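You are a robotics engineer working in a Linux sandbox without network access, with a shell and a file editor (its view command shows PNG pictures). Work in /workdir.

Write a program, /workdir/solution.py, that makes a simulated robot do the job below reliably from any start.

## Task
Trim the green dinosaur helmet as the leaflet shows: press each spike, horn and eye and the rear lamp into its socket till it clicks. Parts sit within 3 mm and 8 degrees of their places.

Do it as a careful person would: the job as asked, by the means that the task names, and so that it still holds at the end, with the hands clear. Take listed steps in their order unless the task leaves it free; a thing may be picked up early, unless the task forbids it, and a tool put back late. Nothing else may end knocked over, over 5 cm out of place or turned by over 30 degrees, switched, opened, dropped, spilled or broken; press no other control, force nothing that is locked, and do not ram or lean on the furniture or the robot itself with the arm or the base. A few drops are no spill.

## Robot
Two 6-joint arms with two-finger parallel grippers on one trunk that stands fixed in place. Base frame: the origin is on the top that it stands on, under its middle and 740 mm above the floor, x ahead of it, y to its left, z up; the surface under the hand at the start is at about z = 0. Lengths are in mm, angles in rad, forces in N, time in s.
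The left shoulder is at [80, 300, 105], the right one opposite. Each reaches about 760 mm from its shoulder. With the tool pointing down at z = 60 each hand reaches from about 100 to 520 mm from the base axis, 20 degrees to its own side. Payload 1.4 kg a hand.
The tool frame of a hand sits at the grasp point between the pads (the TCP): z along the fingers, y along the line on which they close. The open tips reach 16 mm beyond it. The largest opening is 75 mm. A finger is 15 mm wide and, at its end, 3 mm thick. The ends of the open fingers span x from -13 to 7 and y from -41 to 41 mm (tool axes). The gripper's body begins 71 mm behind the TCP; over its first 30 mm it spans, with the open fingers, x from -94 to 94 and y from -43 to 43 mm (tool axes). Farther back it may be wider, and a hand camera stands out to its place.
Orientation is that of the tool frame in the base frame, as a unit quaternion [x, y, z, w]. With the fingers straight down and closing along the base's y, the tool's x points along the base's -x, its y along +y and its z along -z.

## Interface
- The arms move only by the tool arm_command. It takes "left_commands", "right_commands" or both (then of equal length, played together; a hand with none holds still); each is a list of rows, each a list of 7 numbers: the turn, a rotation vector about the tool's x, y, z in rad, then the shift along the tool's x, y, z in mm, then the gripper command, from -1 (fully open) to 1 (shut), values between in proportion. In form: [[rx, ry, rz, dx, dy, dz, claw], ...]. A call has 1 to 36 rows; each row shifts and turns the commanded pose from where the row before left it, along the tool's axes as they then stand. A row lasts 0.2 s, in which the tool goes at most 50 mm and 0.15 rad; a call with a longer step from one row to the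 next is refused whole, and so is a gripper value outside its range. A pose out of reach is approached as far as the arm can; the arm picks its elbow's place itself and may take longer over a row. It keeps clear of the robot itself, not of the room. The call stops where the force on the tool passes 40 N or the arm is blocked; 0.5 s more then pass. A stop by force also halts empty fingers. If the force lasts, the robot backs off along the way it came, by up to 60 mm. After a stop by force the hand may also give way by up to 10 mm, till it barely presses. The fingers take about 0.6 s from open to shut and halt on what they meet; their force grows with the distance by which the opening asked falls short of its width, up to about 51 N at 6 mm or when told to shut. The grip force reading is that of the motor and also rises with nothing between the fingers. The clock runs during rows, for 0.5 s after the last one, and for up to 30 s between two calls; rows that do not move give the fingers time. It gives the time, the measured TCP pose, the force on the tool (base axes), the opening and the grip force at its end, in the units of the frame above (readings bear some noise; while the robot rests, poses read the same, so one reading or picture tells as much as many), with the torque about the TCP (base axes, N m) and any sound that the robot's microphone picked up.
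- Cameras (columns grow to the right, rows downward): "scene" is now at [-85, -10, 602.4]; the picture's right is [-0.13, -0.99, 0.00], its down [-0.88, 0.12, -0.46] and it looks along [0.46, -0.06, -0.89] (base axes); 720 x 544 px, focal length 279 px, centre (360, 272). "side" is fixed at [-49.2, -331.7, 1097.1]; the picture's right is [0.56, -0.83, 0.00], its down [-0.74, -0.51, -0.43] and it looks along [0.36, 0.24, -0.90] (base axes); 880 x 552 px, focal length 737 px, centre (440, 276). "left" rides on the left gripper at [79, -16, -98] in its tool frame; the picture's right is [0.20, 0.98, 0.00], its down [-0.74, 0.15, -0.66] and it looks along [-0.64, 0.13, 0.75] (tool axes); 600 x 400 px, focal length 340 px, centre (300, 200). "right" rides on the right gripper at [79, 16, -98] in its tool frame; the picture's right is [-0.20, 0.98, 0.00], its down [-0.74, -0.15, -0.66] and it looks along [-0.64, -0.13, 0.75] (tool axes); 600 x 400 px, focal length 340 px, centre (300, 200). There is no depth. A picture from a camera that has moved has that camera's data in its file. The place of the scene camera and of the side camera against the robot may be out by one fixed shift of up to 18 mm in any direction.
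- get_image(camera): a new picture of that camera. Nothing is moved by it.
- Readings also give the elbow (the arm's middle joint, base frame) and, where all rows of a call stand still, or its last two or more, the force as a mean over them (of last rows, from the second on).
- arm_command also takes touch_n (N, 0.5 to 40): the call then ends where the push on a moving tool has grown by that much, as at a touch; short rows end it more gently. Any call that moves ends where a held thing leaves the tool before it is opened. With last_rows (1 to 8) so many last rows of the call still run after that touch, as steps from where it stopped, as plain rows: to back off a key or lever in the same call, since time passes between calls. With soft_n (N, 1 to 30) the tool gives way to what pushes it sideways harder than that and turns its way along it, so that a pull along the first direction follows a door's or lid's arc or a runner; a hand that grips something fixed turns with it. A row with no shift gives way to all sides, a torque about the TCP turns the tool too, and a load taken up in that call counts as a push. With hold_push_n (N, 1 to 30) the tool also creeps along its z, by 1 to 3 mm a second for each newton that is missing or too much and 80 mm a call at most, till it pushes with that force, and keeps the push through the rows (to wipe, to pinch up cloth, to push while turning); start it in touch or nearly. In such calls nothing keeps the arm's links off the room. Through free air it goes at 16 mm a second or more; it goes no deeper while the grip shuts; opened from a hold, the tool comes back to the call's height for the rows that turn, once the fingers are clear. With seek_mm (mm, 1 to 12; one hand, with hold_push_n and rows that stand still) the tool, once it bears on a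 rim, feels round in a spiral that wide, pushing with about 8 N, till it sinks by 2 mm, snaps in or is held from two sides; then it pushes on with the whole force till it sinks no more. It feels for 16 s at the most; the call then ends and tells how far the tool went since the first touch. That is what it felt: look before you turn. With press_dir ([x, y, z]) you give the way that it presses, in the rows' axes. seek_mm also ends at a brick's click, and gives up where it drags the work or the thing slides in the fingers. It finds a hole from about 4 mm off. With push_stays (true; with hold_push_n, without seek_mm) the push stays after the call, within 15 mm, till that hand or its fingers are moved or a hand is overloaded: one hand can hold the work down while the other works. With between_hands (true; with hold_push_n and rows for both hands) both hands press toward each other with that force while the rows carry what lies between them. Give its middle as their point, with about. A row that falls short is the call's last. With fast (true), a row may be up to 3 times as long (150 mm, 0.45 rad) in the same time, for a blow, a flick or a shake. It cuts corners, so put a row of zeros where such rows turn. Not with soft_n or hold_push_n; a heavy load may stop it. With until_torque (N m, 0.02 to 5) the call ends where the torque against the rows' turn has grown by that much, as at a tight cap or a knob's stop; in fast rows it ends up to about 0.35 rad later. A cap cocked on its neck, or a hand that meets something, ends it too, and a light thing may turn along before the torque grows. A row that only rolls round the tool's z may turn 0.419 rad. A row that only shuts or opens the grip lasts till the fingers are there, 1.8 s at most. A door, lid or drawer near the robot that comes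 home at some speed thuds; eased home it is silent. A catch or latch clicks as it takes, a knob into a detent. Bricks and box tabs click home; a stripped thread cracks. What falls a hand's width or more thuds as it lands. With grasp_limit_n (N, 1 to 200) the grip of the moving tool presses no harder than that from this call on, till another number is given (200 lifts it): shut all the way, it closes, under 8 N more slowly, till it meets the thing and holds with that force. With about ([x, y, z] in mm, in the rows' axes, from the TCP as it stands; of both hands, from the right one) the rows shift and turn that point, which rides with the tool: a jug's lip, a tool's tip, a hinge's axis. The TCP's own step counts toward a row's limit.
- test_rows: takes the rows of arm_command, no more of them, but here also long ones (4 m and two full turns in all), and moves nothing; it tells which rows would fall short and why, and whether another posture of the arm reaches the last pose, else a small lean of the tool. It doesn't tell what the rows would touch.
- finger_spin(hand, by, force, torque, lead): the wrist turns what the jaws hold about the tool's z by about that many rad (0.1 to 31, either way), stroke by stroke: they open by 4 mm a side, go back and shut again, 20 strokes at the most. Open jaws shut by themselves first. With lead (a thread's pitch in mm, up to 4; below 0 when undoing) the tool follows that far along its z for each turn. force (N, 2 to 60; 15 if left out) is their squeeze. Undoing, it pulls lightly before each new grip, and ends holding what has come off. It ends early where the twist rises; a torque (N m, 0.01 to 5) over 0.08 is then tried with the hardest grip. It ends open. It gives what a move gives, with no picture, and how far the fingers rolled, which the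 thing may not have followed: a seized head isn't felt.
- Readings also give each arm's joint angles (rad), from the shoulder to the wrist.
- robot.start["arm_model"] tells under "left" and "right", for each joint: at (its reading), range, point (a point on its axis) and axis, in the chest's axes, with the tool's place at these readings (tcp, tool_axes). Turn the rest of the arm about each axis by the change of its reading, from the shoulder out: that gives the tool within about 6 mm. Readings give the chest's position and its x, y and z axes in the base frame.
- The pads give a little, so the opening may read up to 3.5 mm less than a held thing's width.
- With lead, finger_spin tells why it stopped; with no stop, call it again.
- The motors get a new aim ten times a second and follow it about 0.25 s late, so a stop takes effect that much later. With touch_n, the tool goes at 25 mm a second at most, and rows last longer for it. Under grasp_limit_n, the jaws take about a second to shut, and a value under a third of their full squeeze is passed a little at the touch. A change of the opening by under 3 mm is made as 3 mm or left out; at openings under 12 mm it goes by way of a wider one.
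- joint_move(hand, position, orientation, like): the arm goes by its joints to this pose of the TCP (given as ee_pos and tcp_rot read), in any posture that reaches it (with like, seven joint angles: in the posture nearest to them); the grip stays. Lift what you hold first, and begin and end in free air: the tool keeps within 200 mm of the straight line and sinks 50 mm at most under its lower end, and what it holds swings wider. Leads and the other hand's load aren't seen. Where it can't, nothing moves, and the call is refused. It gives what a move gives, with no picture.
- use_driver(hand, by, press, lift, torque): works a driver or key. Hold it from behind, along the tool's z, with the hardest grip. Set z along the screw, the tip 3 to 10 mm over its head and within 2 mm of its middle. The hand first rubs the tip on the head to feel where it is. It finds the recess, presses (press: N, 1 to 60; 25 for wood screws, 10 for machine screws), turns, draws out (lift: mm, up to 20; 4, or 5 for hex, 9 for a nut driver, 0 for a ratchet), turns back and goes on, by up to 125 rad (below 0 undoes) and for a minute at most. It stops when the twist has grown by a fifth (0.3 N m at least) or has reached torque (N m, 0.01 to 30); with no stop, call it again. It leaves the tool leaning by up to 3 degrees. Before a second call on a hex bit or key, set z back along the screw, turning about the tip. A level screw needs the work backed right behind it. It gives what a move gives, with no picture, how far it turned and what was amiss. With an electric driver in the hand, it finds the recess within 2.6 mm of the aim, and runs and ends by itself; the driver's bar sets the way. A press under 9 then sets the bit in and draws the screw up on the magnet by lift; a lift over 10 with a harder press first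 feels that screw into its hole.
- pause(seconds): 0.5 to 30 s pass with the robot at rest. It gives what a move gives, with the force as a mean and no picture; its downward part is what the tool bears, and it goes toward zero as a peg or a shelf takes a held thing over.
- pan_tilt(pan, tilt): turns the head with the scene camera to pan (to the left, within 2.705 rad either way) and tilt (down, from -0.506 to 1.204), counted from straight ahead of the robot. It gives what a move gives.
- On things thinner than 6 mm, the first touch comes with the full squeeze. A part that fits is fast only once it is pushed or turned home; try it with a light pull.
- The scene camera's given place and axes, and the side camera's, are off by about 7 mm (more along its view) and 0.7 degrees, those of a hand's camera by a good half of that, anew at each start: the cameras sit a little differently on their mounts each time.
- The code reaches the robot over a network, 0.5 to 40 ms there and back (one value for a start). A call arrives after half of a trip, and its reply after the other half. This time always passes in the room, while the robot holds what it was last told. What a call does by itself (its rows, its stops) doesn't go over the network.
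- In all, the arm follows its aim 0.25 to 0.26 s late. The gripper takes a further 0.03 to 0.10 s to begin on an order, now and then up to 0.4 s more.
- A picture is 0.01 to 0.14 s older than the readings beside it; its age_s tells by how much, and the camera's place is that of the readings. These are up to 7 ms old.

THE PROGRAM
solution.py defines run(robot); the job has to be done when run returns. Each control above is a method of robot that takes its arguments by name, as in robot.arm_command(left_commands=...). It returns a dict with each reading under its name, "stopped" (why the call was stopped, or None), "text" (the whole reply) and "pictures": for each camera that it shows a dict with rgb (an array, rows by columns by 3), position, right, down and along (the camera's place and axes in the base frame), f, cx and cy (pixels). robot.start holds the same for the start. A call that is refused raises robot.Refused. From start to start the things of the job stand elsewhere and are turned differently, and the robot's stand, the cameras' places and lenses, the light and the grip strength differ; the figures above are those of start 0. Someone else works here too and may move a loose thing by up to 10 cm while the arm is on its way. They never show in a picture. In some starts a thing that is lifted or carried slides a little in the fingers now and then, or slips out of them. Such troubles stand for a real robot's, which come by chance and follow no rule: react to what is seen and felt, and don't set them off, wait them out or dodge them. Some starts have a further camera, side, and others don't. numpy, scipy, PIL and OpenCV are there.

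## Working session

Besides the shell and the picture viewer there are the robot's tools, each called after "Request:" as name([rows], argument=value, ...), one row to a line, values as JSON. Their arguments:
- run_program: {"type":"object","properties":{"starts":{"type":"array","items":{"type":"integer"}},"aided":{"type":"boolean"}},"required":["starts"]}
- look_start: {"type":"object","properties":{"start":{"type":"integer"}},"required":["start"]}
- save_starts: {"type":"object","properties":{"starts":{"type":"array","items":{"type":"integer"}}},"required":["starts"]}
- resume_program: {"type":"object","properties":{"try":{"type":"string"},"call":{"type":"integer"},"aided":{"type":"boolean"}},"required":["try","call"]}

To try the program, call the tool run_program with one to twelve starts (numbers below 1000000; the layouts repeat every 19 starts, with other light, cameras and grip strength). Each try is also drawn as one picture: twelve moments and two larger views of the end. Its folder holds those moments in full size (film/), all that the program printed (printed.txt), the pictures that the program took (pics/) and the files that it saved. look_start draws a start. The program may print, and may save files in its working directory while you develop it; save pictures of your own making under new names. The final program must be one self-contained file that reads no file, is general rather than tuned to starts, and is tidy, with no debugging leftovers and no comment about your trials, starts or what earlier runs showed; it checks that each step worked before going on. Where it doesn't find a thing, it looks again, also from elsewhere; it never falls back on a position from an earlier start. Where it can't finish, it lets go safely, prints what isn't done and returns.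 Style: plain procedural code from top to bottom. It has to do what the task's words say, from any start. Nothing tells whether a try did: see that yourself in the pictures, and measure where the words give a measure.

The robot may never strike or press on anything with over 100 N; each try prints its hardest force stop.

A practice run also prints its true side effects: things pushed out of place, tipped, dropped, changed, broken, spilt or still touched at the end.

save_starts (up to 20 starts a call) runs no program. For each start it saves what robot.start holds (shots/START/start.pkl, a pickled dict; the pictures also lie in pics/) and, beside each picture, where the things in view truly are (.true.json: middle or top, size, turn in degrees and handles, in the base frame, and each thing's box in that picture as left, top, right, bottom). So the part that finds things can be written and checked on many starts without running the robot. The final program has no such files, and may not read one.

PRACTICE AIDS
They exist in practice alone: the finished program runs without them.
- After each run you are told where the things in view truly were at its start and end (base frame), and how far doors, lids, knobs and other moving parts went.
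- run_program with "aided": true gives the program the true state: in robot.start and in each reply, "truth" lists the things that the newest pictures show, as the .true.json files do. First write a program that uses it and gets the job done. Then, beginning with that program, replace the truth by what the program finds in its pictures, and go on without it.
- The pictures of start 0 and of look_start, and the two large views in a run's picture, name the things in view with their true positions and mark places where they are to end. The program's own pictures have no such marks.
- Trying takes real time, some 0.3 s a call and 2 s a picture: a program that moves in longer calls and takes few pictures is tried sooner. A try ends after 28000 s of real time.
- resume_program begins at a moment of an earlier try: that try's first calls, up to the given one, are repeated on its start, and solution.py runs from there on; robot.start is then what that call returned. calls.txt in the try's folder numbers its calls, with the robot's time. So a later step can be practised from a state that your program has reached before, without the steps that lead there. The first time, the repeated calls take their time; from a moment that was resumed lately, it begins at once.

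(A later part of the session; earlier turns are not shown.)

```bash
cd /workdir; cat src/s5_plan.py src/s6_views.py
```

```text
# ---------------------------------------------------------------- grips and regrips
# A grip is a tool pose in the part's frame. A station is a place where a part rests: a socket, a hole of a tray
# or a spot on the table. A part that can't go straight to its socket is gripped anew at stations on the way.

JOINT_STIFFNESS = np.array([80.0, 80.0, 80.0, 10.0, 10.0, 10.0]) * 1000
FINGER_GAP, TIP_LEVEL, BRUSH, HOVER, PUSH = 3.5, 2.5, 5.0, 24.0, 22.0
PITCHES = np.radians(np.r_[np.arange(-60, 91, 5), np.arange(100, 300, 10)])


def pad_cost(faces, local):
    """How poorly a pad covers a face whose points lie like that in the tool's frame."""
    x, _, z = local.T
    inside = (z > 0) & (z < 16) & (x < FINGER_FRONT) & (x > np.maximum(finger_section(z)[0], -13))
    share = inside.sum() / min(len(x), 44)
    if share < (0.45 if faces.grade == FIRM else 0.33):
        return np.inf
    return 2.5 * max(1 - share, 0) + abs(faces.face[inside, 0].mean()) / 5 + 2.0 * (faces.grade == ROUGH)


def tip_level(tools):
    """How high over a part's foot the fingers end, for tool poses in its frame."""
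    return (apply(tools, FINGER_BALLS[:, :3])[..., 2] - FINGER_BALLS[:, 3]).min(-1)


def grips_of(kind):
    """Grips all round each closing axis; a positive pitch swings the camera toward the peg."""
    grips, asides = [], np.arange(-10, 9, 1.5)
    for faces, pitch, depth in itertools.product(kind.pinches, PITCHES, np.arange(2, 24, 2.5)):
        R, points = rot(EY, -pitch) @ DOWN, np.insert(faces.face, 1, 0, axis=1)
        shifts = grid(asides, (0,), (depth,))
        tools = faces.T @ pose(R, points.mean(0) - shifts @ R.T)
        costs = np.array([pad_cost(faces, (points - points.mean(0)) @ R + shift) for shift in shifts])
        costs += abs(asides + 2) / 50
        for k in {costs.argmin(), np.argmin(costs + 9 * (tip_level(tools) < 0.4) * (faces.grade != ROUGH))}:
            if costs[k] < np.inf:
                grips.append((tools[k], faces.width, costs[k], pitch, faces.grade))
    return Record(**dict(zip(('T', 'width', 'cost', 'pitch', 'grade'), map(np.array, zip(*grips)))))


def resting(kind, R, place):
    """Pose of a part that rests in that attitude on a level surface, its middle over the place."""
    middle = R @ (0, 0, (kind.height - PEG) / 2)
    return pose(R, place - np.array([middle[0], middle[1], (corners(kind.shape) @ R[2]).min()]))


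def push_angles(arm, q, point, force):
    """How far the joints have to be asked beyond q to press at that point with that force."""
    moment = np.cross(point - forward(arm, q)[0][..., :3, 3], force)
    wrench = np.concatenate([moment, np.broadcast_to(force, moment.shape)], -1)
    return (wrench[..., None, :] @ jacobian(arm, q))[..., 0, :] / JOINT_STIFFNESS


def give(arm, q, home):
    """How far the motors' aim leads the tool in pressing a part home; past 130 mm or so the robot stops as blocked."""
    pressed = q + push_angles(arm, q, home[:3, 3], -PUSH * home[:3, 2])
    return norm((forward(arm, pressed)[0] - forward(arm, q)[0])[..., :3, 3])


def grip_balls(arm, width, gap=FINGER_GAP):
    """The hand with its fingers both open and shut on that width."""
    return np.r_[hand_balls(arm.side, width + 2 * gap), hand_balls(arm.side, width)[:2 * len(FINGER_BALLS)]]


def new_station(kind, T, holder=None, up=EZ, toll=0.0, socket=None):
    turns = 24 if kind.round else 2
    return Record(poses=T @ pose(rot(EZ, np.arange(turns) * 2 * np.pi / turns)), holder=holder, up=up, toll=toll,
                  socket=socket)


def blind_cost(arm, tools, pitch):
    """At a high pitch the hand's camera sees a hole edge-on; the other hand must then be free and near to watch."""
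    shoulder = mounted(-arm.side).base[:3, 3]
    crowded, remote = norm(apply(tools, -WRIST_TO_TCP) - shoulder) < 290, norm(tools[:, :3, 3] - shoulder) > 720
    return 4.0 * (crowded | remote) * np.clip((pitch - 0.3) / 0.5, 0, 1)


def crowding_cost(arm, tools, obstacles):
    """Fitted parts right in front of the hand's camera hide the socket, and are touched when the wrist gives."""
    lens = apply(tools @ camera_mount(arm.side, arm.errors), [8.0 * EZ])
    fitted = [thing for thing in obstacles if getattr(thing, 'socket', None) is not None]
    return 4.0 * (1 - clearance(lens, 12.0, fitted, 20.0, -FAR) / 20)


def posture_cost(arm, q):
    """Against a leaning wrist, a stretched or folded elbow, and postures near the robot's body or refused ones."""
    stand = clearance(*arm_balls(arm, q, hand_balls(arm.side, 40.0)), [body(ROBOT_STAND, np.eye(4))], 25.0, -np.inf)
    return (0.3 * (q[:, 4] - np.pi / 2) ** 2 + 5 * np.maximum(abs(q[:, 2] - 1.72) - 0.55, 0) ** 2
            + 2.5 * np.maximum(1 - np.minimum(stand, own_gap(arm, q)) / 25, 0) ** 2
            + 3 * np.exp(-(from_refused(arm, q) / 80) ** 2).sum(1))


def station_costs(arm, grips, chosen, stations, obstacles, brush=0.0):
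    """Cost of each chosen grip at each station and in each of its equivalent poses; infinite where it can't be.

    At a price, the hand may come that much nearer to the obstacles than its margins allow, and brush them.
    """
    poses, up = np.array([s.poses for s in stations]), np.array([s.up for s in stations])
    costs = np.full((len(stations), len(grips.T), poses.shape[1]), np.inf, np.float32)
    lowest = grips.T[chosen] @ np.array([(84, 0, -105, 1), (-82, 0, -60, 1), (1.5, 0, 15, 1), (0, 0, -1, 0)]).T
    index = np.argwhere((np.einsum('spi,gik->sgpk', poses[..., 2, :], lowest) > (21, 15, 1, -0.2)).all(-1))
    index[:, 1] = np.flatnonzero(chosen)[index[:, 1]]
    tools = poses[index[:, 0], index[:, 2]] @ grips.T[index[:, 1]]
    q = np.stack([inverse(arm, tools), inverse(arm, shifted(tools, HOVER * up[index[:, 0]]))], 1)
    leeway = grips.leeway[index[:, 1]]
    margin = joint_margin(arm, q).min(1) + leeway / 100
    for width in np.unique(grips.width):
        keep = np.flatnonzero((margin > 0.03) & (grips.width[index[:, 1]] == width))
        balls = grip_balls(arm, width)
        keep = keep[height_of(arm, q[keep, 0], balls) + leeway[keep] > 0]
        gap = np.full(len(keep), 6.0)
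        for level in (0, 1):
            gap = np.minimum(gap, arm_clearance(arm, q[keep, level], balls, obstacles, 6.0, -2.0 - brush))
            free = gap + leeway[keep] + brush > 0
            keep, gap = keep[free], gap[free]
        slack, joints = margin[keep], q[keep, 0]
        cost = 0.8 * (1 - gap / 6) ** 2 + 3 * np.maximum(-gap - leeway[keep], 0) + posture_cost(arm, joints)
        if stations[0].socket is not None and len(keep):
            pressed = joints + push_angles(arm, joints, poses[0, 0, :3, 3], -PUSH * up[0])
            slack = np.minimum(slack, joint_margin(arm, pressed) + 0.03)
            cost += np.maximum(give(arm, joints, poses[0, 0]) / 30 - 4, 0) ** 2
            cost += crowding_cost(arm, tools[keep], obstacles)
        cost += 1.5 * np.maximum(1 - slack / 0.2, 0) ** 2
        if stations[0].holder is not None:
            cost += blind_cost(arm, tools[keep], grips.pitch[index[keep, 1]])
        costs[tuple(index[keep].T)] = np.where(slack > 0.02, cost, np.inf)
    return costs


def hole_stations(cell, part):
    """The free large holes of the trays, with the part turned in several ways."""
    others = [other.T[:3, 3] for other in cell.parts if other is not part and other.T is not None] + [(0, 0, 0)]
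    yaws = [0.0] if part.kind.round else np.arange(12) * np.pi / 12
    return [new_station(part.kind, tray.T @ pose(rot(EZ, yaw), hole), tray, toll=2.0)
            for tray in cell.trays for hole in tray.holes for yaw in yaws
            if norm(others - apply(tray.T, hole)).min() > 35]


def room_at(cell, part, spots):
    """How far these spots on the table are from all but that part."""
    obstacles = surroundings(cell, part)
    return np.min([clearance(spots[:, None] + z * EZ, 0.0, obstacles, far=90, floor=-90) for z in (8, 150)], 0)


def open_spots(cell, part):
    """Some spots on the table, all round the helmet, that have room for a part."""
    spots = grid(np.arange(140, 520, 20), np.arange(-640, 420, 20), (0,))
    favourites = np.array([(190, 0), (190, -140), (200, 130), (330, 300), (500, 100), (230, -560), (480, -100)])
    room = room_at(cell, part, spots)
    chosen = np.unique(np.argmax(room - 0.25 * norm(spots[:, :2] - favourites[:, None]), 1))
    return spots[chosen[room[chosen] > min(50, room[chosen].max() - 1)]]


def table_stations(cell, part):
    """The open spots, with the part lying in several directions."""
    kind = part.kind
    return [new_station(kind, resting(kind, rot(EZ, yaw) @ R, spot), toll=4.0 if kind.round else 2.5)
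            for spot in open_spots(cell, part) for R in kind.lying for yaw in np.arange(12) * np.pi / 6]


def grips_for(cell, part, obstacles):
    """A part's grips and, for each arm, what they cost to take now; after setbacks the choice is varied."""
    if part.kind.grips is None:
        part.kind.grips = grips_of(part.kind)
    grips = Record(**{name: values.copy() for name, values in vars(part.kind.grips).items()})
    grips.cost += cell.random.uniform(0, 0.5 * min(cell.setbacks, 4), len(grips.T))
    grips.leeway, grips.failed = np.zeros(len(grips.T)), np.zeros((2, len(grips.T)))
    start = new_station(part.kind, part.T)
    first = np.full((2, len(grips.T), len(start.poses)), np.inf)
    for a, arm in enumerate(cell.arms):
        for grip in [grip for name, grip in part.given_up if name == arm.name]:
            grips.failed[a] += 1.5 * (grips.width == grips.width[grip]) * (abs(grips.pitch - grips.pitch[grip]) < 0.15)
        if arm.held is part:
            grips.T[arm.grip], grips.leeway[arm.grip], first[a, arm.grip] = inv(arm.in_hand), 2.0, 0.0
            grips.failed[a, arm.grip] += 2.0 * arm.failures ** 2
        elif other_arm(cell, arm).held is not part:
            around = guarded(cell, obstacles, 7.0) + [arm_body(other_arm(cell, arm), PARK, 0.0)]
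            first[a] = station_costs(arm, grips, grips.cost < np.inf, [start], around, BRUSH)[0]
    return grips, start, first


def plan_transfer(cell, part, socket):
    """The first leg of the cheapest way to bring a part into the socket.

    Gives None where the part can't be gripped, and a leg without a station where no grip leads on.
    """
    obstacles, home = surroundings(cell, part), seat_of(cell, socket)
    grips, start, first = grips_for(cell, part, obstacles)
    if first.min() == np.inf:
        return None
    last = new_station(part.kind, home, cell.helmet, home[:3, 2], socket=socket)
    tiers = [(lambda: [last], grips.grade == FIRM, 3.0),
             (lambda: hole_stations(cell, part), (abs(grips.pitch) < 1.1) & (grips.grade != ROUGH), 7.0),
             (lambda: table_stations(cell, part), (first.min((0, 2)) < np.inf) | (grips.grade != ROUGH), np.inf)]
    stations, costs = [], np.zeros((2, 0) + first.shape[1:], np.float32)
    for more, chosen, good_enough in tiers:
        new = more()
        if not new:
            continue
        stations += new
        around = obstacles if new[0].socket else guarded(cell, obstacles, 6.0)
        costs = np.concatenate([costs, [station_costs(arm, grips, chosen, new, around) for arm in cell.arms]], 1)
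        best, tolls = costs.min(-1), np.array([s.toll for s in stations])
        best[:, 0] += 0.6 * (grips.pitch - 0.45) ** 2 + 0.4 * np.maximum(TIP_LEVEL - tip_level(grips.T), 0)
        best[:, 0] += grips.cost + grips.failed
        remaining = np.r_[0, np.full(len(stations) - 1, np.inf)]
        for _ in range(3):
            onward = (best + remaining[:, None]).min(1) + grips.cost
            remaining[1:] = (tolls + (best + onward[:, None]).min((0, 2)))[1:]
        total = best + remaining[:, None] + (first.min(-1) + grips.cost)[:, None]
        if total.min() < good_enough:
            a, s, g = np.unravel_index(total.argmin(), total.shape)
            return Record(part=part, arm=cell.arms[a], grip=g, cost=total.min(), station=stations[s],
                          start=start.poses[first[a, g].argmin()], goal=stations[s].poses[costs[a, s, g].argmin()])
    a, g, turn = np.unravel_index(np.argmin(first + grips.cost[:, None]), first.shape)
    return Record(part=part, arm=cell.arms[a], grip=g, cost=30.0, station=None, start=start.poses[turn])


def seat_of(cell, socket):
    return cell.helmet.T @ socket.T


# ---------------------------------------------------------------- pictures

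def camera_mount(side, errors):
    right, along = (0.2035 * side, 0.979, 0), (-0.6435, 0.134 * side, 0.754)
    return nudged(frame((78.6, -16.3 * side, -98.0), along, right), errors[..., 6:12])


def camera_pose(side, q, errors):
    chain = Record(side=side, base=calibrated_base(side, errors))
    return forward(chain, q + joint_errors(side, q, errors))[0] @ camera_mount(side, errors)


def hidden(eye, points, obstacles, margin=0.0, short=3.0, beyond=False):
    """Which points an obstacle hides from the eye (or, with beyond, also backs)."""
    blocked = np.zeros(len(points), bool)
    eye = np.broadcast_to(eye, points.shape)
    for thing in obstacles:
        local = inv(thing.T)
        start, end = apply(local, eye), apply(local, points)
        for piece in solids(thing.shape):
            middle = (piece.points.min(0) + piece.points.max(0)) / 2
            near = norm(np.cross(middle - start, unit(end - start))) < norm(piece.points - middle).max() + margin
            if near.any():
                slope = (end - start)[near] @ piece.normals.T + 1e-9
                cross = (piece.reach + margin - start[near] @ piece.normals.T) / slope
                first, last = np.where(slope < 0, cross, 0).max(1), np.where(slope > 0, cross, 9).min(1)
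                blocked[near] |= first < np.minimum(last, 9 if beyond else 1 - short / norm(end - start)[near])
    return blocked


def hidden_share(eyes, points, obstacles):
    """For each eye, the share of the points that it can't see."""
    rays = np.repeat(eyes, len(points), 0), np.tile(points, (len(eyes), 1))
    return hidden(*rays, obstacles).reshape(len(eyes), -1).mean(1)


def best_eye(arm, target, eyes, costs, obstacles, room, roll=None):
    """Tool pose that puts the hand's camera at the cheapest eye for which there is room; its cost."""
    over_fingers = rot(EX, -0.17 - 25 / norm(eyes - target).mean())
    rolls = pose(rot(EZ, np.arange(20) * np.pi / 10) @ over_fingers) @ inv(camera_mount(arm.side, arm.errors))
    tools = frame(eyes, target - eyes, (1, 0.3, 0.01))[:, None] @ rolls
    q = inverse(arm, tools)
    effort = norm((q - true_joints(arm)) * JOINT_LEVERS) / 1200 if roll is None else 0.4 * abs(q[..., 5] - roll)
    usable = (joint_margin(arm, q) > 0.08) & (q[..., 2] > 0.55) & (eyes[:, None, 2] > 60)
    costs = np.where(usable, costs[:, None] + effort, np.inf).ravel()
    order = np.argsort(costs)[:np.isfinite(costs).sum()]
    for first in range(0, len(order), 150):
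        batch = order[first:first + 150]
        free = batch[arm_clearance(arm, q.reshape(-1, 6)[batch], tool_balls(arm), obstacles, room + 1) > room]
        if len(free):
            return tools.reshape(-1, 4, 4)[free[0]], costs[free[0]]
    return None, np.inf


def viewpoint(cell, arm, target, direction, distance, room=25.0, subject=None, roll=None):
    """Tool pose from which the hand's camera has a free sight of the target from about that direction; its cost."""
    obstacles = obstacles_for(cell, arm)
    scatter = np.linspace(0, 1.2, 320)
    directions = unit(unit(direction) + cell.random.normal(0, 1, (320, 3)) * scatter[:, None])
    stretch = 0.9 + cell.random.uniform(0, 1, 320) * np.maximum(0.6 * scatter, 0.25)
    eyes = target + (distance * stretch)[:, None] * directions
    rim = np.r_[[(0, 0, 0)], 14 * np.eye(3), -14 * np.eye(3)[:2]]
    blocked = hidden_share(eyes, target + rim, [thing for thing in obstacles if thing is not subject])
    costs = 2.5 * norm(directions - unit(direction)) + 2 * np.maximum(stretch - 1.15, 0) + 4 * blocked
    return best_eye(arm, target, eyes, costs, obstacles, room, roll)


def arm_in_sight(arm, q):
    """The hand and the rest of an arm as they block a camera's sight."""
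    return body(hand_shape(arm.opening), forward(arm, q)[0]), body(arm_body(arm, q, 0.0).shape[1:], np.eye(4))


def new_view(picture, C, cov, blockers, parts=()):
    """A picture with its camera's pose, how unsure that is, and what may hide things: (body, margin) and parts."""
    return Record(rgb=picture['rgb'], f=picture['f'], C=C, cov=cov, blockers=blockers, parts=parts,
                  centre=np.array([picture['cx'], picture['cy']]) - 0.5, layers={}, shaded=False)


def covered(view, points, but=None, by_parts=True):
    """Which points something other than that thing hides."""
    blocked = ~in_picture(view, project(view, points))
    for other, margin in view.blockers + [(part, 0.5) for part in view.parts if by_parts and part.T is not None]:
        if other is not but and not blocked.all():
            blocked[~blocked] = hidden(view.C[:3, 3], points[~blocked], [other], margin, 0.5 if margin > 0 else 4.0)
    return blocked


def footprint(view, thing):
    """The pixels that a thing covers."""
    mask = np.zeros(view.rgb.shape[:2], np.uint8)
    for piece in solids(thing.shape):
        ends = apply(thing.T, piece.edges.reshape(-1, 3)).reshape(-1, 2, 3)
        points = np.linspace(ends[:, 0], ends[:, 1], 9).reshape(-1, 3)
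        points = points[apply(inv(view.C), points)[:, 2] > 40]
        if len(points):
            cv2.fillConvexPoly(mask, cv2.convexHull(np.int32(project(view, points))), 1)
    return mask


def project(view, points):
    local = apply(inv(view.C), points)
    return local[..., :2] / np.maximum(local[..., 2:], 1.0) * view.f + view.centre


def in_picture(view, pixels, border=3):
    return ((pixels > border) & (pixels < np.array(view.rgb.shape[1::-1]) - 1 - border)).all(-1)


def on_level(view, pixels, z):
    """Where the rays through the pixels come down to that height."""
    rays = np.insert((np.asarray(pixels) - view.centre) / view.f, 2, 1.0, axis=-1) @ view.C[:3, :3].T
    return view.C[:3, 3] + rays * (z - view.C[2, 3]) / np.minimum(rays[..., 2:], -1e-3)


def sample(image, pixels):
    places = pixels.reshape(-1, pixels.shape[-2], 2).astype(np.float32)
    values = cv2.remap(image, places, None, cv2.INTER_LINEAR, borderMode=cv2.BORDER_REPLICATE)
    return values.reshape(pixels.shape[:-1] + image.shape[2:])
```

```bash
cd /workdir; cat src/s90_fixtures.py src/s91_parts.py
```

```text
# ---------------------------------------------------------------- colours
# A tint is log(red / green) and log(blue / green), counted from the table's, with the distance that still matches.

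TINTS = {'purple': (0.31, 0.78, 0.3), 'orange': (0.46, -0.62, 0.28), 'yellow': (0.05, -0.85, 0.3),
         'red': (0.95, 0.17, 0.5), 'green': (-0.6, -0.4, 0.3), 'blue': (-0.19, 0.3, 0.1),
         'paper': (-0.05, 0.13, 0.13), 'pale': (-0.05, 0.08, 0.17)}


def window(view, size):
    """A square of pixels about that wide on the table."""
    return np.ones((int(size * view.f / (view.C[2, 3] + 40)) | 1,) * 2, np.uint8)


def tinted(view, tint):
    """How well each pixel has that tint. Paper must also be brighter than the table, a pale part than its rim."""
    red, green, blue = np.moveaxis(np.log(cv2.GaussianBlur(np.float32(view.rgb), (0, 0), 0.8) + 8), 2, 0)
    tints = np.dstack([red - green, blue - green])
    table = (norm(tints - np.float32([0.09, -0.22])) < 0.11) & (green > 4.0)
    tints -= np.median(tints[table][::7], 0) if table.sum() > 500 else np.float32([0.08, -0.2])
    match = np.float32(norm(tints - np.float32(TINTS[tint][:2])) < TINTS[tint][2])
    if tint not in ('paper', 'pale'):
        return match
    weight = np.float32((norm(tints) < 0.05) & table) + 1e-4
    redness, level = (cv2.blur(weight * layer, (101, 101)) / cv2.blur(weight, (101, 101))
                      for layer in (tints[..., 0], green))
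    if tint == 'paper':
        return match * (green - level > 0.09)
    whiteness = np.clip(redness - tints[..., 0], 0, 0.06)
    relief = cv2.morphologyEx(np.maximum(green + 2.5 * whiteness, level - 0.5), cv2.MORPH_TOPHAT, window(view, 40))
    return match * np.minimum(relief / 0.3, 1) * np.minimum(whiteness / 0.025, 1)


# ---------------------------------------------------------------- the things that stay where they are

TABLE_SPOTS = grid(np.arange(-20, 720, 15), np.arange(-780, 500, 15), (0,))


def search_table(view, tint, patch, half, taken=()):
    """Pose on the table at which a flat patch of a thing best covers the pixels of its tint."""
    votes = 2 * tinted(view, tint) - 1
    for thing, _ in view.blockers:
        votes[footprint(view, thing) > 0] = 0
    square = grid(*[np.linspace(-1, 1, 6)] * 2)
    ring = square[abs(square).max(1) == 1]
    points = apply(patch, np.insert(np.r_[square * 0.85 * half, ring * (np.array(half) + 20)], 2, 0, axis=1))
    spots = TABLE_SPOTS[[all(norm(spot - thing.T[:3, 3]) > 200 for thing in taken) for spot in TABLE_SPOTS]]
    poses = pose(rot(EZ, np.radians(np.arange(-24, 25, 6)))[:, None], spots).reshape(-1, 4, 4)
    scores = []
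    for some in np.array_split(poses, 9):
        pixels = project(view, apply(some, points))
        seen = sample(votes, pixels) * in_picture(view, pixels)
        scores.append(seen[:, :len(square)].mean(1) - np.maximum(seen[:, len(square):], 0).mean(1))
    scores = np.concatenate(scores)
    return poses[scores.argmax()], scores.max()


def scene_view(cell, pan, tilt):
    note(cell, cell.robot.pan_tilt(pan=pan, tilt=tilt))
    picture = cell.robot.get_image(camera='scene')['pictures']['scene']
    blockers = [(arm_body(arm, true_joints(arm), 0.0), 5.0) for arm in cell.arms]
    return new_view(picture, frame(picture['position'], picture['along'], picture['right']), spread(0.012, 11.0),
                    blockers, cell.parts)


def find_fixture(cell, view, shape, tint, patch, half, turns=(0.0, 0.0, -0.15, 0.15), taken=()):
    """Find a thing by its tint, then by its outline, which is tried at each of the turns."""
    T, cover = search_table(view, tint, patch, half, taken)
    if cover < 0.25:
        raise Setback(f'nothing {tint} of the right size is in sight')
    guesses = [body(shape, T @ pose(rot(EZ, turn)), spread((0.002, 0.002, 0.07), (12, 12, 0.5))) for turn in turns]
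    found = max((fit(view, guess, cell.random, 800) for guess in guesses), key=lambda found: found.score)
    T = frame(on_level(view, project(view, found.T[:3, 3]), 0.0), EZ, found.T[:3, 0])
    cov = spread((0.004, 0.004, 0.035), (14, 14, 0.7))
    return body(shape, T, cov, first_T=T, first_cov=cov, holes=TRAY_HOLES, score=found.score)


def find_fixtures(cell, view):
    """Find the helmet, the two trays and the leaflet in a view of the head's camera."""
    helmet = find_fixture(cell, view, HELMET, 'green', pose(p=(8, 0, 75)), (95, 80), np.arange(36) * np.pi / 18)
    if helmet.score < 0.45:
        raise Setback('the helmet is not clearly seen')
    leaflet = find_fixture(cell, view, LEAFLET, 'paper', LEAFLET_FACE, LEAFLET_HALF)
    trays = []
    for _ in range(2):
        trays.append(find_fixture(cell, view, TRAY, 'blue', pose(p=(0, 0, TRAY_TOP)), TRAY_HALF, taken=trays))
    cell.helmet, cell.leaflet, cell.trays, cell.jig = helmet, leaflet, trays, body(JIG, helmet.T)
    cell.fixtures = [helmet, cell.jig, leaflet, body(ROBOT_STAND, np.eye(4))] + trays


def refit_leaflet(cell, views):
    leaflet = cell.leaflet
    for view in sorted(views, key=lambda view: -len(outline(view, leaflet, leaflet.T, 10.0)[0]))[:5]:
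        found = fit(view, leaflet, cell.random, 600)
        if found.score > 0.5 and found.count > 80:
            adopt(view, leaflet, found, camera=False)


def find_holes(cell, tray, views):
    """Measure the dark spots of a tray; the large ones, and those in which a spike stands, take a spike's tab."""
    square, large, marks = grid(np.arange(-12, 13), np.arange(-12, 13), (0,)), [], []
    for hole in TRAY_HOLES:
        points = apply(tray.T, hole + square)
        shades = [sample(view.rgb, project(view, points))[:, 2] for view in views
                  if norm(points[0] - view.C[:3, 3]) < 520 and not covered(view, points[::52] + EZ).any()]
        area = np.median([(shade < 0.62 * np.median(shade)).sum() for shade in shades]) if shades else 0
        taken = any(norm(part.T[:3, 3] - points.mean(0)) < 6 for part in cell.parts
                    if part.T is not None and not part.kind.round)
        if taken or 72 < area < 170:
            large.append(hole)
        if taken or 20 < area < 170:
            marks.append(mark(turned((6.0 if taken or area > 72 else 4.0, 0)) + hole, EZ, 'hole'))
    tray.holes, tray.shape = large, TRAY + marks


def raise_arms(cell):
    """Lift both hands straight up and draw them back, out of the way and out of the head's sight."""
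    for arm in cell.arms:
        rise = joints_for(arm, shifted(tool_pose(arm), np.arange(10, 120, 10)[:, None] * EZ))
        rise = np.r_[[true_joints(arm)], rise[~np.isnan(rise).any(1)]]
        follow(cell, arm, np.r_[rise, joint_line(rise[-1], PARK)], 35.0)


# ---------------------------------------------------------------- looking with a hand

def take_shot(cell, arm):
    other = other_arm(cell, arm)
    return Record(arm=arm, q=arm.q, opening=arm.opening, other=arm_in_sight(other, true_joints(other)),
                  picture=cell.robot.get_image(camera=arm.name)['pictures'][arm.name])


def view_of(cell, shot):
    """A hand's picture, placed by all that is known of its arm by now."""
    arm = shot.arm
    q, slopes = shot.q + joint_errors(arm.side, shot.q, arm.errors), camera_slopes(arm, shot.q)[1]
    hand = body(hand_shape(shot.opening), forward(arm, q)[0], spread(1e-5, 1e-3))
    upper_arm = body(arm_body(arm, q, 0.0).shape[-1:], np.eye(4))
    blockers = [(hand, 1.5), (upper_arm, 1.0), *zip(shot.other, (2.5, 5.0))] + [(thing, 0.0) for thing in cell.fixtures]
    view = new_view(shot.picture, hand.T @ camera_mount(arm.side, arm.errors),
                    slopes @ arm.errors_cov @ slopes.T + play_spread(slopes), blockers, cell.parts)
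    view.hand = hand
    if arm.held is not None:
        arm.held.T = hand.T @ arm.in_hand
    return view


def look(cell, arm):
    return view_of(cell, take_shot(cell, arm))


def learn_from(cell, shot):
    """Add what a picture shows of the fingers, the helmet and the trays to the arm's sights."""
    arm, view = shot.arm, view_of(cell, shot)
    mount_cov = arm.errors_cov[6:12, 6:12] + spread(0.001, 0.4)
    own = new_view(shot.picture, camera_mount(arm.side, arm.errors), mount_cov, [])
    found = fit(own, body(view.hand.shape, np.eye(4), view.hand.cov), cell.random, 800)
    if found.score > 0.65:
        arm.sights.append(Record(q=shot.q, thing=None, seen=inv(own.C) @ found.T, told=found.told / 3, misfit=None))
    for thing in [cell.helmet] + cell.trays:
        found = fit(view, thing, cell.random, 1000)
        if found.score > 0.45 and found.count > 120:
            arm.sights.append(Record(q=shot.q, thing=thing, seen=inv(view.C) @ found.T, told=found.told, misfit=None))
            adopt(view, thing, found)
            view.hand.T = view.C @ inv(camera_mount(arm.side, arm.errors))
    calibrate(cell)
    cell.jig.T = frame(cell.helmet.T[:3, 3] * (1, 1, 0), EZ, cell.helmet.T[:3, 0])


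def study_cell(cell):
    """Look at the helmet from many postures and over the table; gives the shots."""
    shots, layer = [], body([solid(box((-50, -800, 0), (750, 550, 58)))], np.eye(4))
    for arm in cell.arms:
        arm.sights, arm.errors, arm.errors_cov = [], ERRORS_USUAL, np.diag(ERRORS_SPREAD ** 2)
    for arm in cell.arms:
        side, middle = arm.side, cell.helmet.T[:3, 3]
        tour = [(middle + 70 * EZ, (x, y * side, z), distance, roll) for x, y, z, distance, roll in [
            (-0.5, 0.5, 1, 360, 0), (-1, 0.1, 0.9, 330, 1.2), (-0.6, 1, 0.7, 330, -1.2), (-0.1, 1, 0.45, 420, 0),
            (0.2, 1, 0.9, 330, 1.2), (0, 0.1, 1, 300, -1.2), (-0.6, -0.3, 1, 330, 0)]]
        tour += [(middle + (x, y * side, 60), (-0.1, 0, 1), 330, None)
                 for x, y in ((150, 170), (-120, 150), (-100, 400), (130, 400))]
        for stop, (target, direction, distance, roll) in enumerate(tour):
            cell.fixtures.append(layer)
            goal = viewpoint(cell, arm, target, direction, distance, 60 if stop < 2 else 35, cell.helmet, roll)[0]
            try:
                if goal is not None:
                    travel(cell, arm, goal, opening=75.0 if stop < 3 else 11.0)
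            except Setback:
                goal = None
            cell.fixtures.pop()
            if goal is not None:
                shots.append(take_shot(cell, arm))
                learn_from(cell, shots[-1])
        park(cell, arm)
        if sum(sight.thing is cell.helmet for sight in arm.sights) < 2:
            raise Setback(f'the {arm.name} hand does not see the helmet where the head does')
    calibrate(cell, 4)
    return shots


# ---------------------------------------------------------------- finding the parts

RESTING_SPREAD = spread((0.035, 0.035, 0.14), (3.5, 3.5, 0.8))
LEANING_SPREAD = spread((0.2, 0.2, 0.14), (3.5, 3.5, 3.0))


def floor_under(cell, place):
    """Height of what a thing at that place would rest on."""
    for thing in cell.trays + [cell.jig]:
        reach = thing.shape[0].points.max(0)
        if (abs(apply(inv(thing.T), place)[:2]) < reach[:2]).all():
            return reach[2]
    return 0.0


def attitudes(cell, kind, view, pixel):
    """For each way in which a part of that kind may rest where the picture shows it, its poses."""
    groups = []
    for R in kind.rests:
        upright = abs(R[2, 2]) > 0.99
        yaws = [0.0] * 2 if upright and kind.round else np.arange(10 if upright else 20) * np.pi / 10
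        height = resting(kind, R, np.zeros(3))[2] @ (0, 0, 0.4 * kind.height, 1)
        floor = floor_under(cell, on_level(view, pixel, height + 9))
        place = on_level(view, pixel, floor + height) - height * EZ
        groups.append([resting(kind, rot(EZ, yaw) @ R, place) for yaw in yaws])
    place = on_level(view, pixel, TRAY_TOP + 0.4 * kind.height)
    for hole in np.vstack([apply(tray.T, TRAY_HOLES) for tray in cell.trays]):
        if norm((hole - place)[:2]) < 20:
            groups.append([pose(rot(EZ, yaw), hole) for yaw in np.arange(1 if kind.round else 10) * np.pi / 10])
    return groups


def weigh(cell, guess, views):
    """Fit a guess to several pictures in turn; its score tells how well it explains them."""
    scores, counts = [0.0], [1e-6]
    for view in views:
        found = fit(view, guess, cell.random, 200)
        if found.count > 15:
            miss = step_between(guess.T, found.T)
            surprise = miss @ np.linalg.solve(joint_spread(view, guess.T, guess.cov), miss)
            if found.score > 0.3:
                adopt(view, guess, found, camera=False)
            scores.append(found.score - 0.004 * surprise)
            counts.append(found.count)
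    guess.score = np.average(scores, weights=counts)
    return guess


def merit(guess):
    """Above zero where a guess fits well enough; a horn's outline is the easiest to find by chance."""
    return guess.score - (0.66 if guess.kind is HORN else 0.5)


def first_guess(cell, kind, view, T, part):
    guess = body(kind.shape, T, RESTING_SPREAD, kind=kind, stands_for=part)
    cov = joint_spread(view, T, spread((0.02, 0.02, 0.14), (5, 5, 0.8)))
    found, guess.score = coarse_fit(view, guess, T, cov, cell.random, 100)
    guess.T = pose(rot(EZ, step_between(T, found)[2]) @ T[:3, :3], on_level(view, project(view, found[:3, 3]), T[2, 3]))
    return guess


def refit(cell, thing, cov, views, part):
    """A guess for the part that starts from the pose of a thing and may stray from it by that spread."""
    return weigh(cell, body(thing.shape, thing.T, cov, kind=thing.kind, stands_for=part), views)


def allow_leaning(cell, guess, views, part):
    """A guess that fits poorly and touches another thing may do better if it leans on that."""
    gap = clearance(apply(guess.T, guess.kind.probes), 0.0, surroundings(cell, part), floor=-FAR)
    if guess.kind.round or gap > 6 or not -0.25 < merit(guess) < 0.15:
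        return guess
    leaning = guess
    for _ in range(3):
        leaning = max((refit(cell, leaning, LEANING_SPREAD, views, part) for _ in range(3)), key=merit)
    leaning.score -= 0.06
    return max(guess, leaning, key=merit)


def examine(cell, kinds, views, pixel, part=None):
    """The best guess for what shows at that pixel of the first view."""
    guesses = []
    for kind in kinds:
        for poses in attitudes(cell, kind, views[0], pixel):
            group = sorted((first_guess(cell, kind, views[0], T, part) for T in poses), key=lambda guess: -guess.score)
            guesses += [weigh(cell, guess, views) for guess in group[:2 if kind.round else 3]]
    return allow_leaning(cell, max(guesses, key=merit), views, part)


def presence(cell, view, tint):
    """For each pixel, how much of a small part's area round it has the tint."""
    layer = tinted(view, tint) * (1 - cv2.dilate(footprint(view, cell.leaflet), window(view, 10)))
    if tint == 'pale':
        layer *= 1 - 0.75 * np.float32(cv2.dilate(footprint(view, cell.jig), window(view, 8)))
    return cv2.blur(cv2.blur(layer, window(view, 13).shape), window(view, 13).shape)


def leads(cell, views, tint):
    """Places where a part of that tint may be, the likeliest first, each with the view and pixel that show it."""
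    found, layers = [], [presence(cell, view, tint) for view in views]
    for view, layer in zip(views, layers):
        pixels = np.argwhere((layer > 0.15) & (layer == cv2.dilate(layer, window(view, 22))))[:, ::-1]
        pixels = pixels[np.unique(pixels // 12, axis=0, return_index=True)[1]]
        for pixel in pixels[~covered(view, on_level(view, pixels, 26.0), by_parts=False)]:
            place = on_level(view, pixel, 16 + floor_under(cell, on_level(view, pixel, 34.0)))
            if (place > TABLE_SPOTS[0] - 40)[:2].all() and (place < TABLE_SPOTS[-1] + 40)[:2].all():
                found.append(Record(view=view, pixel=pixel, place=place))
    if not found:
        return []
    places, votes, weights = np.array([lead.place for lead in found]), 0.0, 0.5
    for view, layer in zip(views, layers):
        remoteness = np.maximum(norm(places - view.C[:3, 3]) / 400, 1)
        weight = ~covered(view, places + 6 * EZ, by_parts=False) / remoteness ** 2
        votes += weight * sample(cv2.dilate(layer, window(view, 12)), project(view, places))
        weights += weight
    return [found[k] for k in np.argsort(-votes / weights) if votes[k] > 0.1 * weights[k]]


def lost_parts(cell, tint=None):
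    return [part for part in cell.parts if part.T is None and tint in (None, part.kind.tint)]


def middle_of(part):
    return apply(part.T, (0, 0, 0.4 * part.kind.height))


def accounted_for(cell, lead):
    known = [part for part in cell.parts if part.T is not None]
    return hidden(lead.view.C[:3, 3], on_level(lead.view, lead.pixel[None], 0.0), known, 3.0)[0]


def spot_parts(cell, views, patience):
    """Follow up the leads in these views until no part is missing."""
    for tint in dict.fromkeys(part.kind.tint for part in lost_parts(cell)):
        kinds, tried, found = [kind for kind in KINDS if kind.tint == tint], [], leads(cell, views, tint)
        for lead in found:
            if not lost_parts(cell, tint) or len(tried) >= patience:
                break
            if any(norm(lead.place - place) < 16 for place in tried) or accounted_for(cell, lead):
                continue
            tried.append(lead.place)
            lead = min((other for other in found if norm(other.place - lead.place) < 12),
                       key=lambda other: norm(other.place - other.view.C[:3, 3]))
            others = [view for view in views
                      if view is not lead.view and not covered(view, lead.place[None] + 6 * EZ)[0]]
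            others.sort(key=lambda view: norm(lead.place - view.C[:3, 3]))
            guess = examine(cell, kinds, [lead.view] + others[:2], lead.pixel)
            apart = all(norm(middle_of(guess) - middle_of(part)) > 14 for part in cell.parts if part.T is not None)
            for part in [part for part in lost_parts(cell) if part.kind is guess.kind][:1]:
                if merit(guess) > 0 and apart:
                    part.T, part.cov, part.checked = guess.T, guess.cov, False
            for view in [lead.view] + others[:2]:
                view.layers.clear()


def look_at(cell, target, direction, distance):
    """A picture of that place from about that direction, by the arm on its side unless that has a poor view."""
    first, options = cell.arms[int(target[1] < cell.helmet.T[1, 3] / 2)], [(None, np.inf, None)]
    for arm in (first, other_arm(cell, first)):
        if arm.held is None and options[-1][1] > 2.6:
            park(cell, other_arm(cell, arm))
            options.append((*viewpoint(cell, arm, target, direction, distance, 18.0 if distance < 250 else 60.0), arm))
    goal, _, arm = min(options, key=lambda option: option[1])
    if goal is None:
        raise Setback('a place is out of sight of both hands')
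    travel(cell, arm, goal, opening=60.0)
    return look(cell, arm)


def search(cell, wanted, views=(), near=None):
    """Look over the table, always where the most is left unseen, until the wanted parts are found."""
    spots = TABLE_SPOTS[::3] + 24 * EZ
    reach = np.min([norm(spots - arm.base[:3, 3]) for arm in cell.arms], 0)
    unseen = (clearance(spots[:, None], 0.0, cell.fixtures) > 2) * np.clip((640 - reach) / 100, 0, 1)
    if near is not None:
        unseen *= 1 + 15 * np.exp(-(norm(spots[:, :2] - near[:2]) / 120) ** 2)
    around, fresh = norm(spots[:, None] - spots) < 110, []
    for _ in range(24):
        if all(part.T is not None for part in wanted):
            return
        for view in views:
            unseen *= np.where(covered(view, spots - 10 * EZ) | (norm(spots - view.C[:3, 3]) > 480), 1.0, 0.3)
        best = np.argmax((around @ unseen) * (unseen > 0))
        unseen[around[best]] *= 0.6
        try:
            views = [look_at(cell, spots[best], EZ + cell.random.normal(0, 0.2, 3), 290.0)]
        except Setback:
            views, unseen = [], unseen * (norm(spots - spots[best]) > 50)
            continue
        fresh = fresh[-5:] + views
        spot_parts(cell, fresh, 4)


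def inspect(cell, part):
    """Make sure of a part's attitude from two close views; if it isn't there, it is lost."""
    target, turn = middle_of(part), cell.random.uniform(0, 2 * np.pi)
    views = [look_at(cell, target, rot(EZ, turn) @ direction, 205.0) for direction in ((0.25, 0, 1), (-0.6, 0.6, 1))]
    kinds = [kind for kind in KINDS if kind.tint == part.kind.tint]
    guess = max(examine(cell, kinds, views, project(views[0], target), part),
                refit(cell, part, RESTING_SPREAD, views, part), key=merit)
    if norm(middle_of(guess) - target) > 8:
        guess = max(guess, examine(cell, kinds, views, project(views[0], middle_of(guess)), part), key=merit)
    if merit(guess) < -0.03 or guess.kind is not part.kind:
        lose(part)
        spot_parts(cell, views, 3)
        raise Setback(f'the {part.kind.name} is not where it was')
    part.T, part.cov, part.checked = guess.T, guess.cov, True
    for other in cell.parts:
        if other is not part and other.T is not None and other.socket is None and norm(middle_of(other) - target) < 80:
            other.cov = RESTING_SPREAD
            weigh(cell, other, views)


def lose(part):
    part.T, part.last_place, part.checked = None, part.T[:3, 3], False


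def check_helmet(cell):
    """Follow the helmet, with its trim, if it has been shifted or turned; gives whether it is still to be found."""
    helmet = cell.helmet
    guesses = [body(HELMET, helmet.T, spread((0.01, 0.01, 0.04), (4, 4, 1)) * doubt ** 2, stands_for=helmet)
               for doubt in (1, 3, 6, 6)]
    for direction in ((-0.3, 0, 1), (-0.6, 0.5, 1), (-0.6, -0.5, 1)):
        view = look_at(cell, helmet.T[:3, 3] + 190 * EZ, direction, 250.0)
        found = max((fit(view, guess, cell.random, 1500) for guess in guesses), key=lambda found: found.score)
        if found.score > 0.42:
            sockets = np.array([T[:3, 3] for _, T in STEPS])
            if norm(apply(found.T, sockets) - apply(helmet.T, sockets)).max() > 6:
                helmet.T = found.T
                for part in cell.parts:
                    part.T = part.T if part.socket is None else seat_of(cell, part.socket)
            return True
    return False


def survey(cell):
    """Calibrate the arms and find the fixtures, the trays' holes and all parts."""
    raise_arms(cell)
    for pan, tilt in ((-0.25, 1.0), (-0.55, 0.9), (0.1, 0.9), (-0.25, 0.7), (-0.4, 1.15)):
        try:
            find_fixtures(cell, scene_view(cell, pan, tilt))
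            views = [view_of(cell, shot) for shot in study_cell(cell)]
            break
        except Setback as setback:
            print('Looking again:', setback)
    else:
        raise Setback('the helmet, its trays and the leaflet were not all found')
    refit_leaflet(cell, views)
    spot_parts(cell, views, 14)
    for tray in cell.trays:
        find_holes(cell, tray, views)
    search(cell, cell.parts, views)
```

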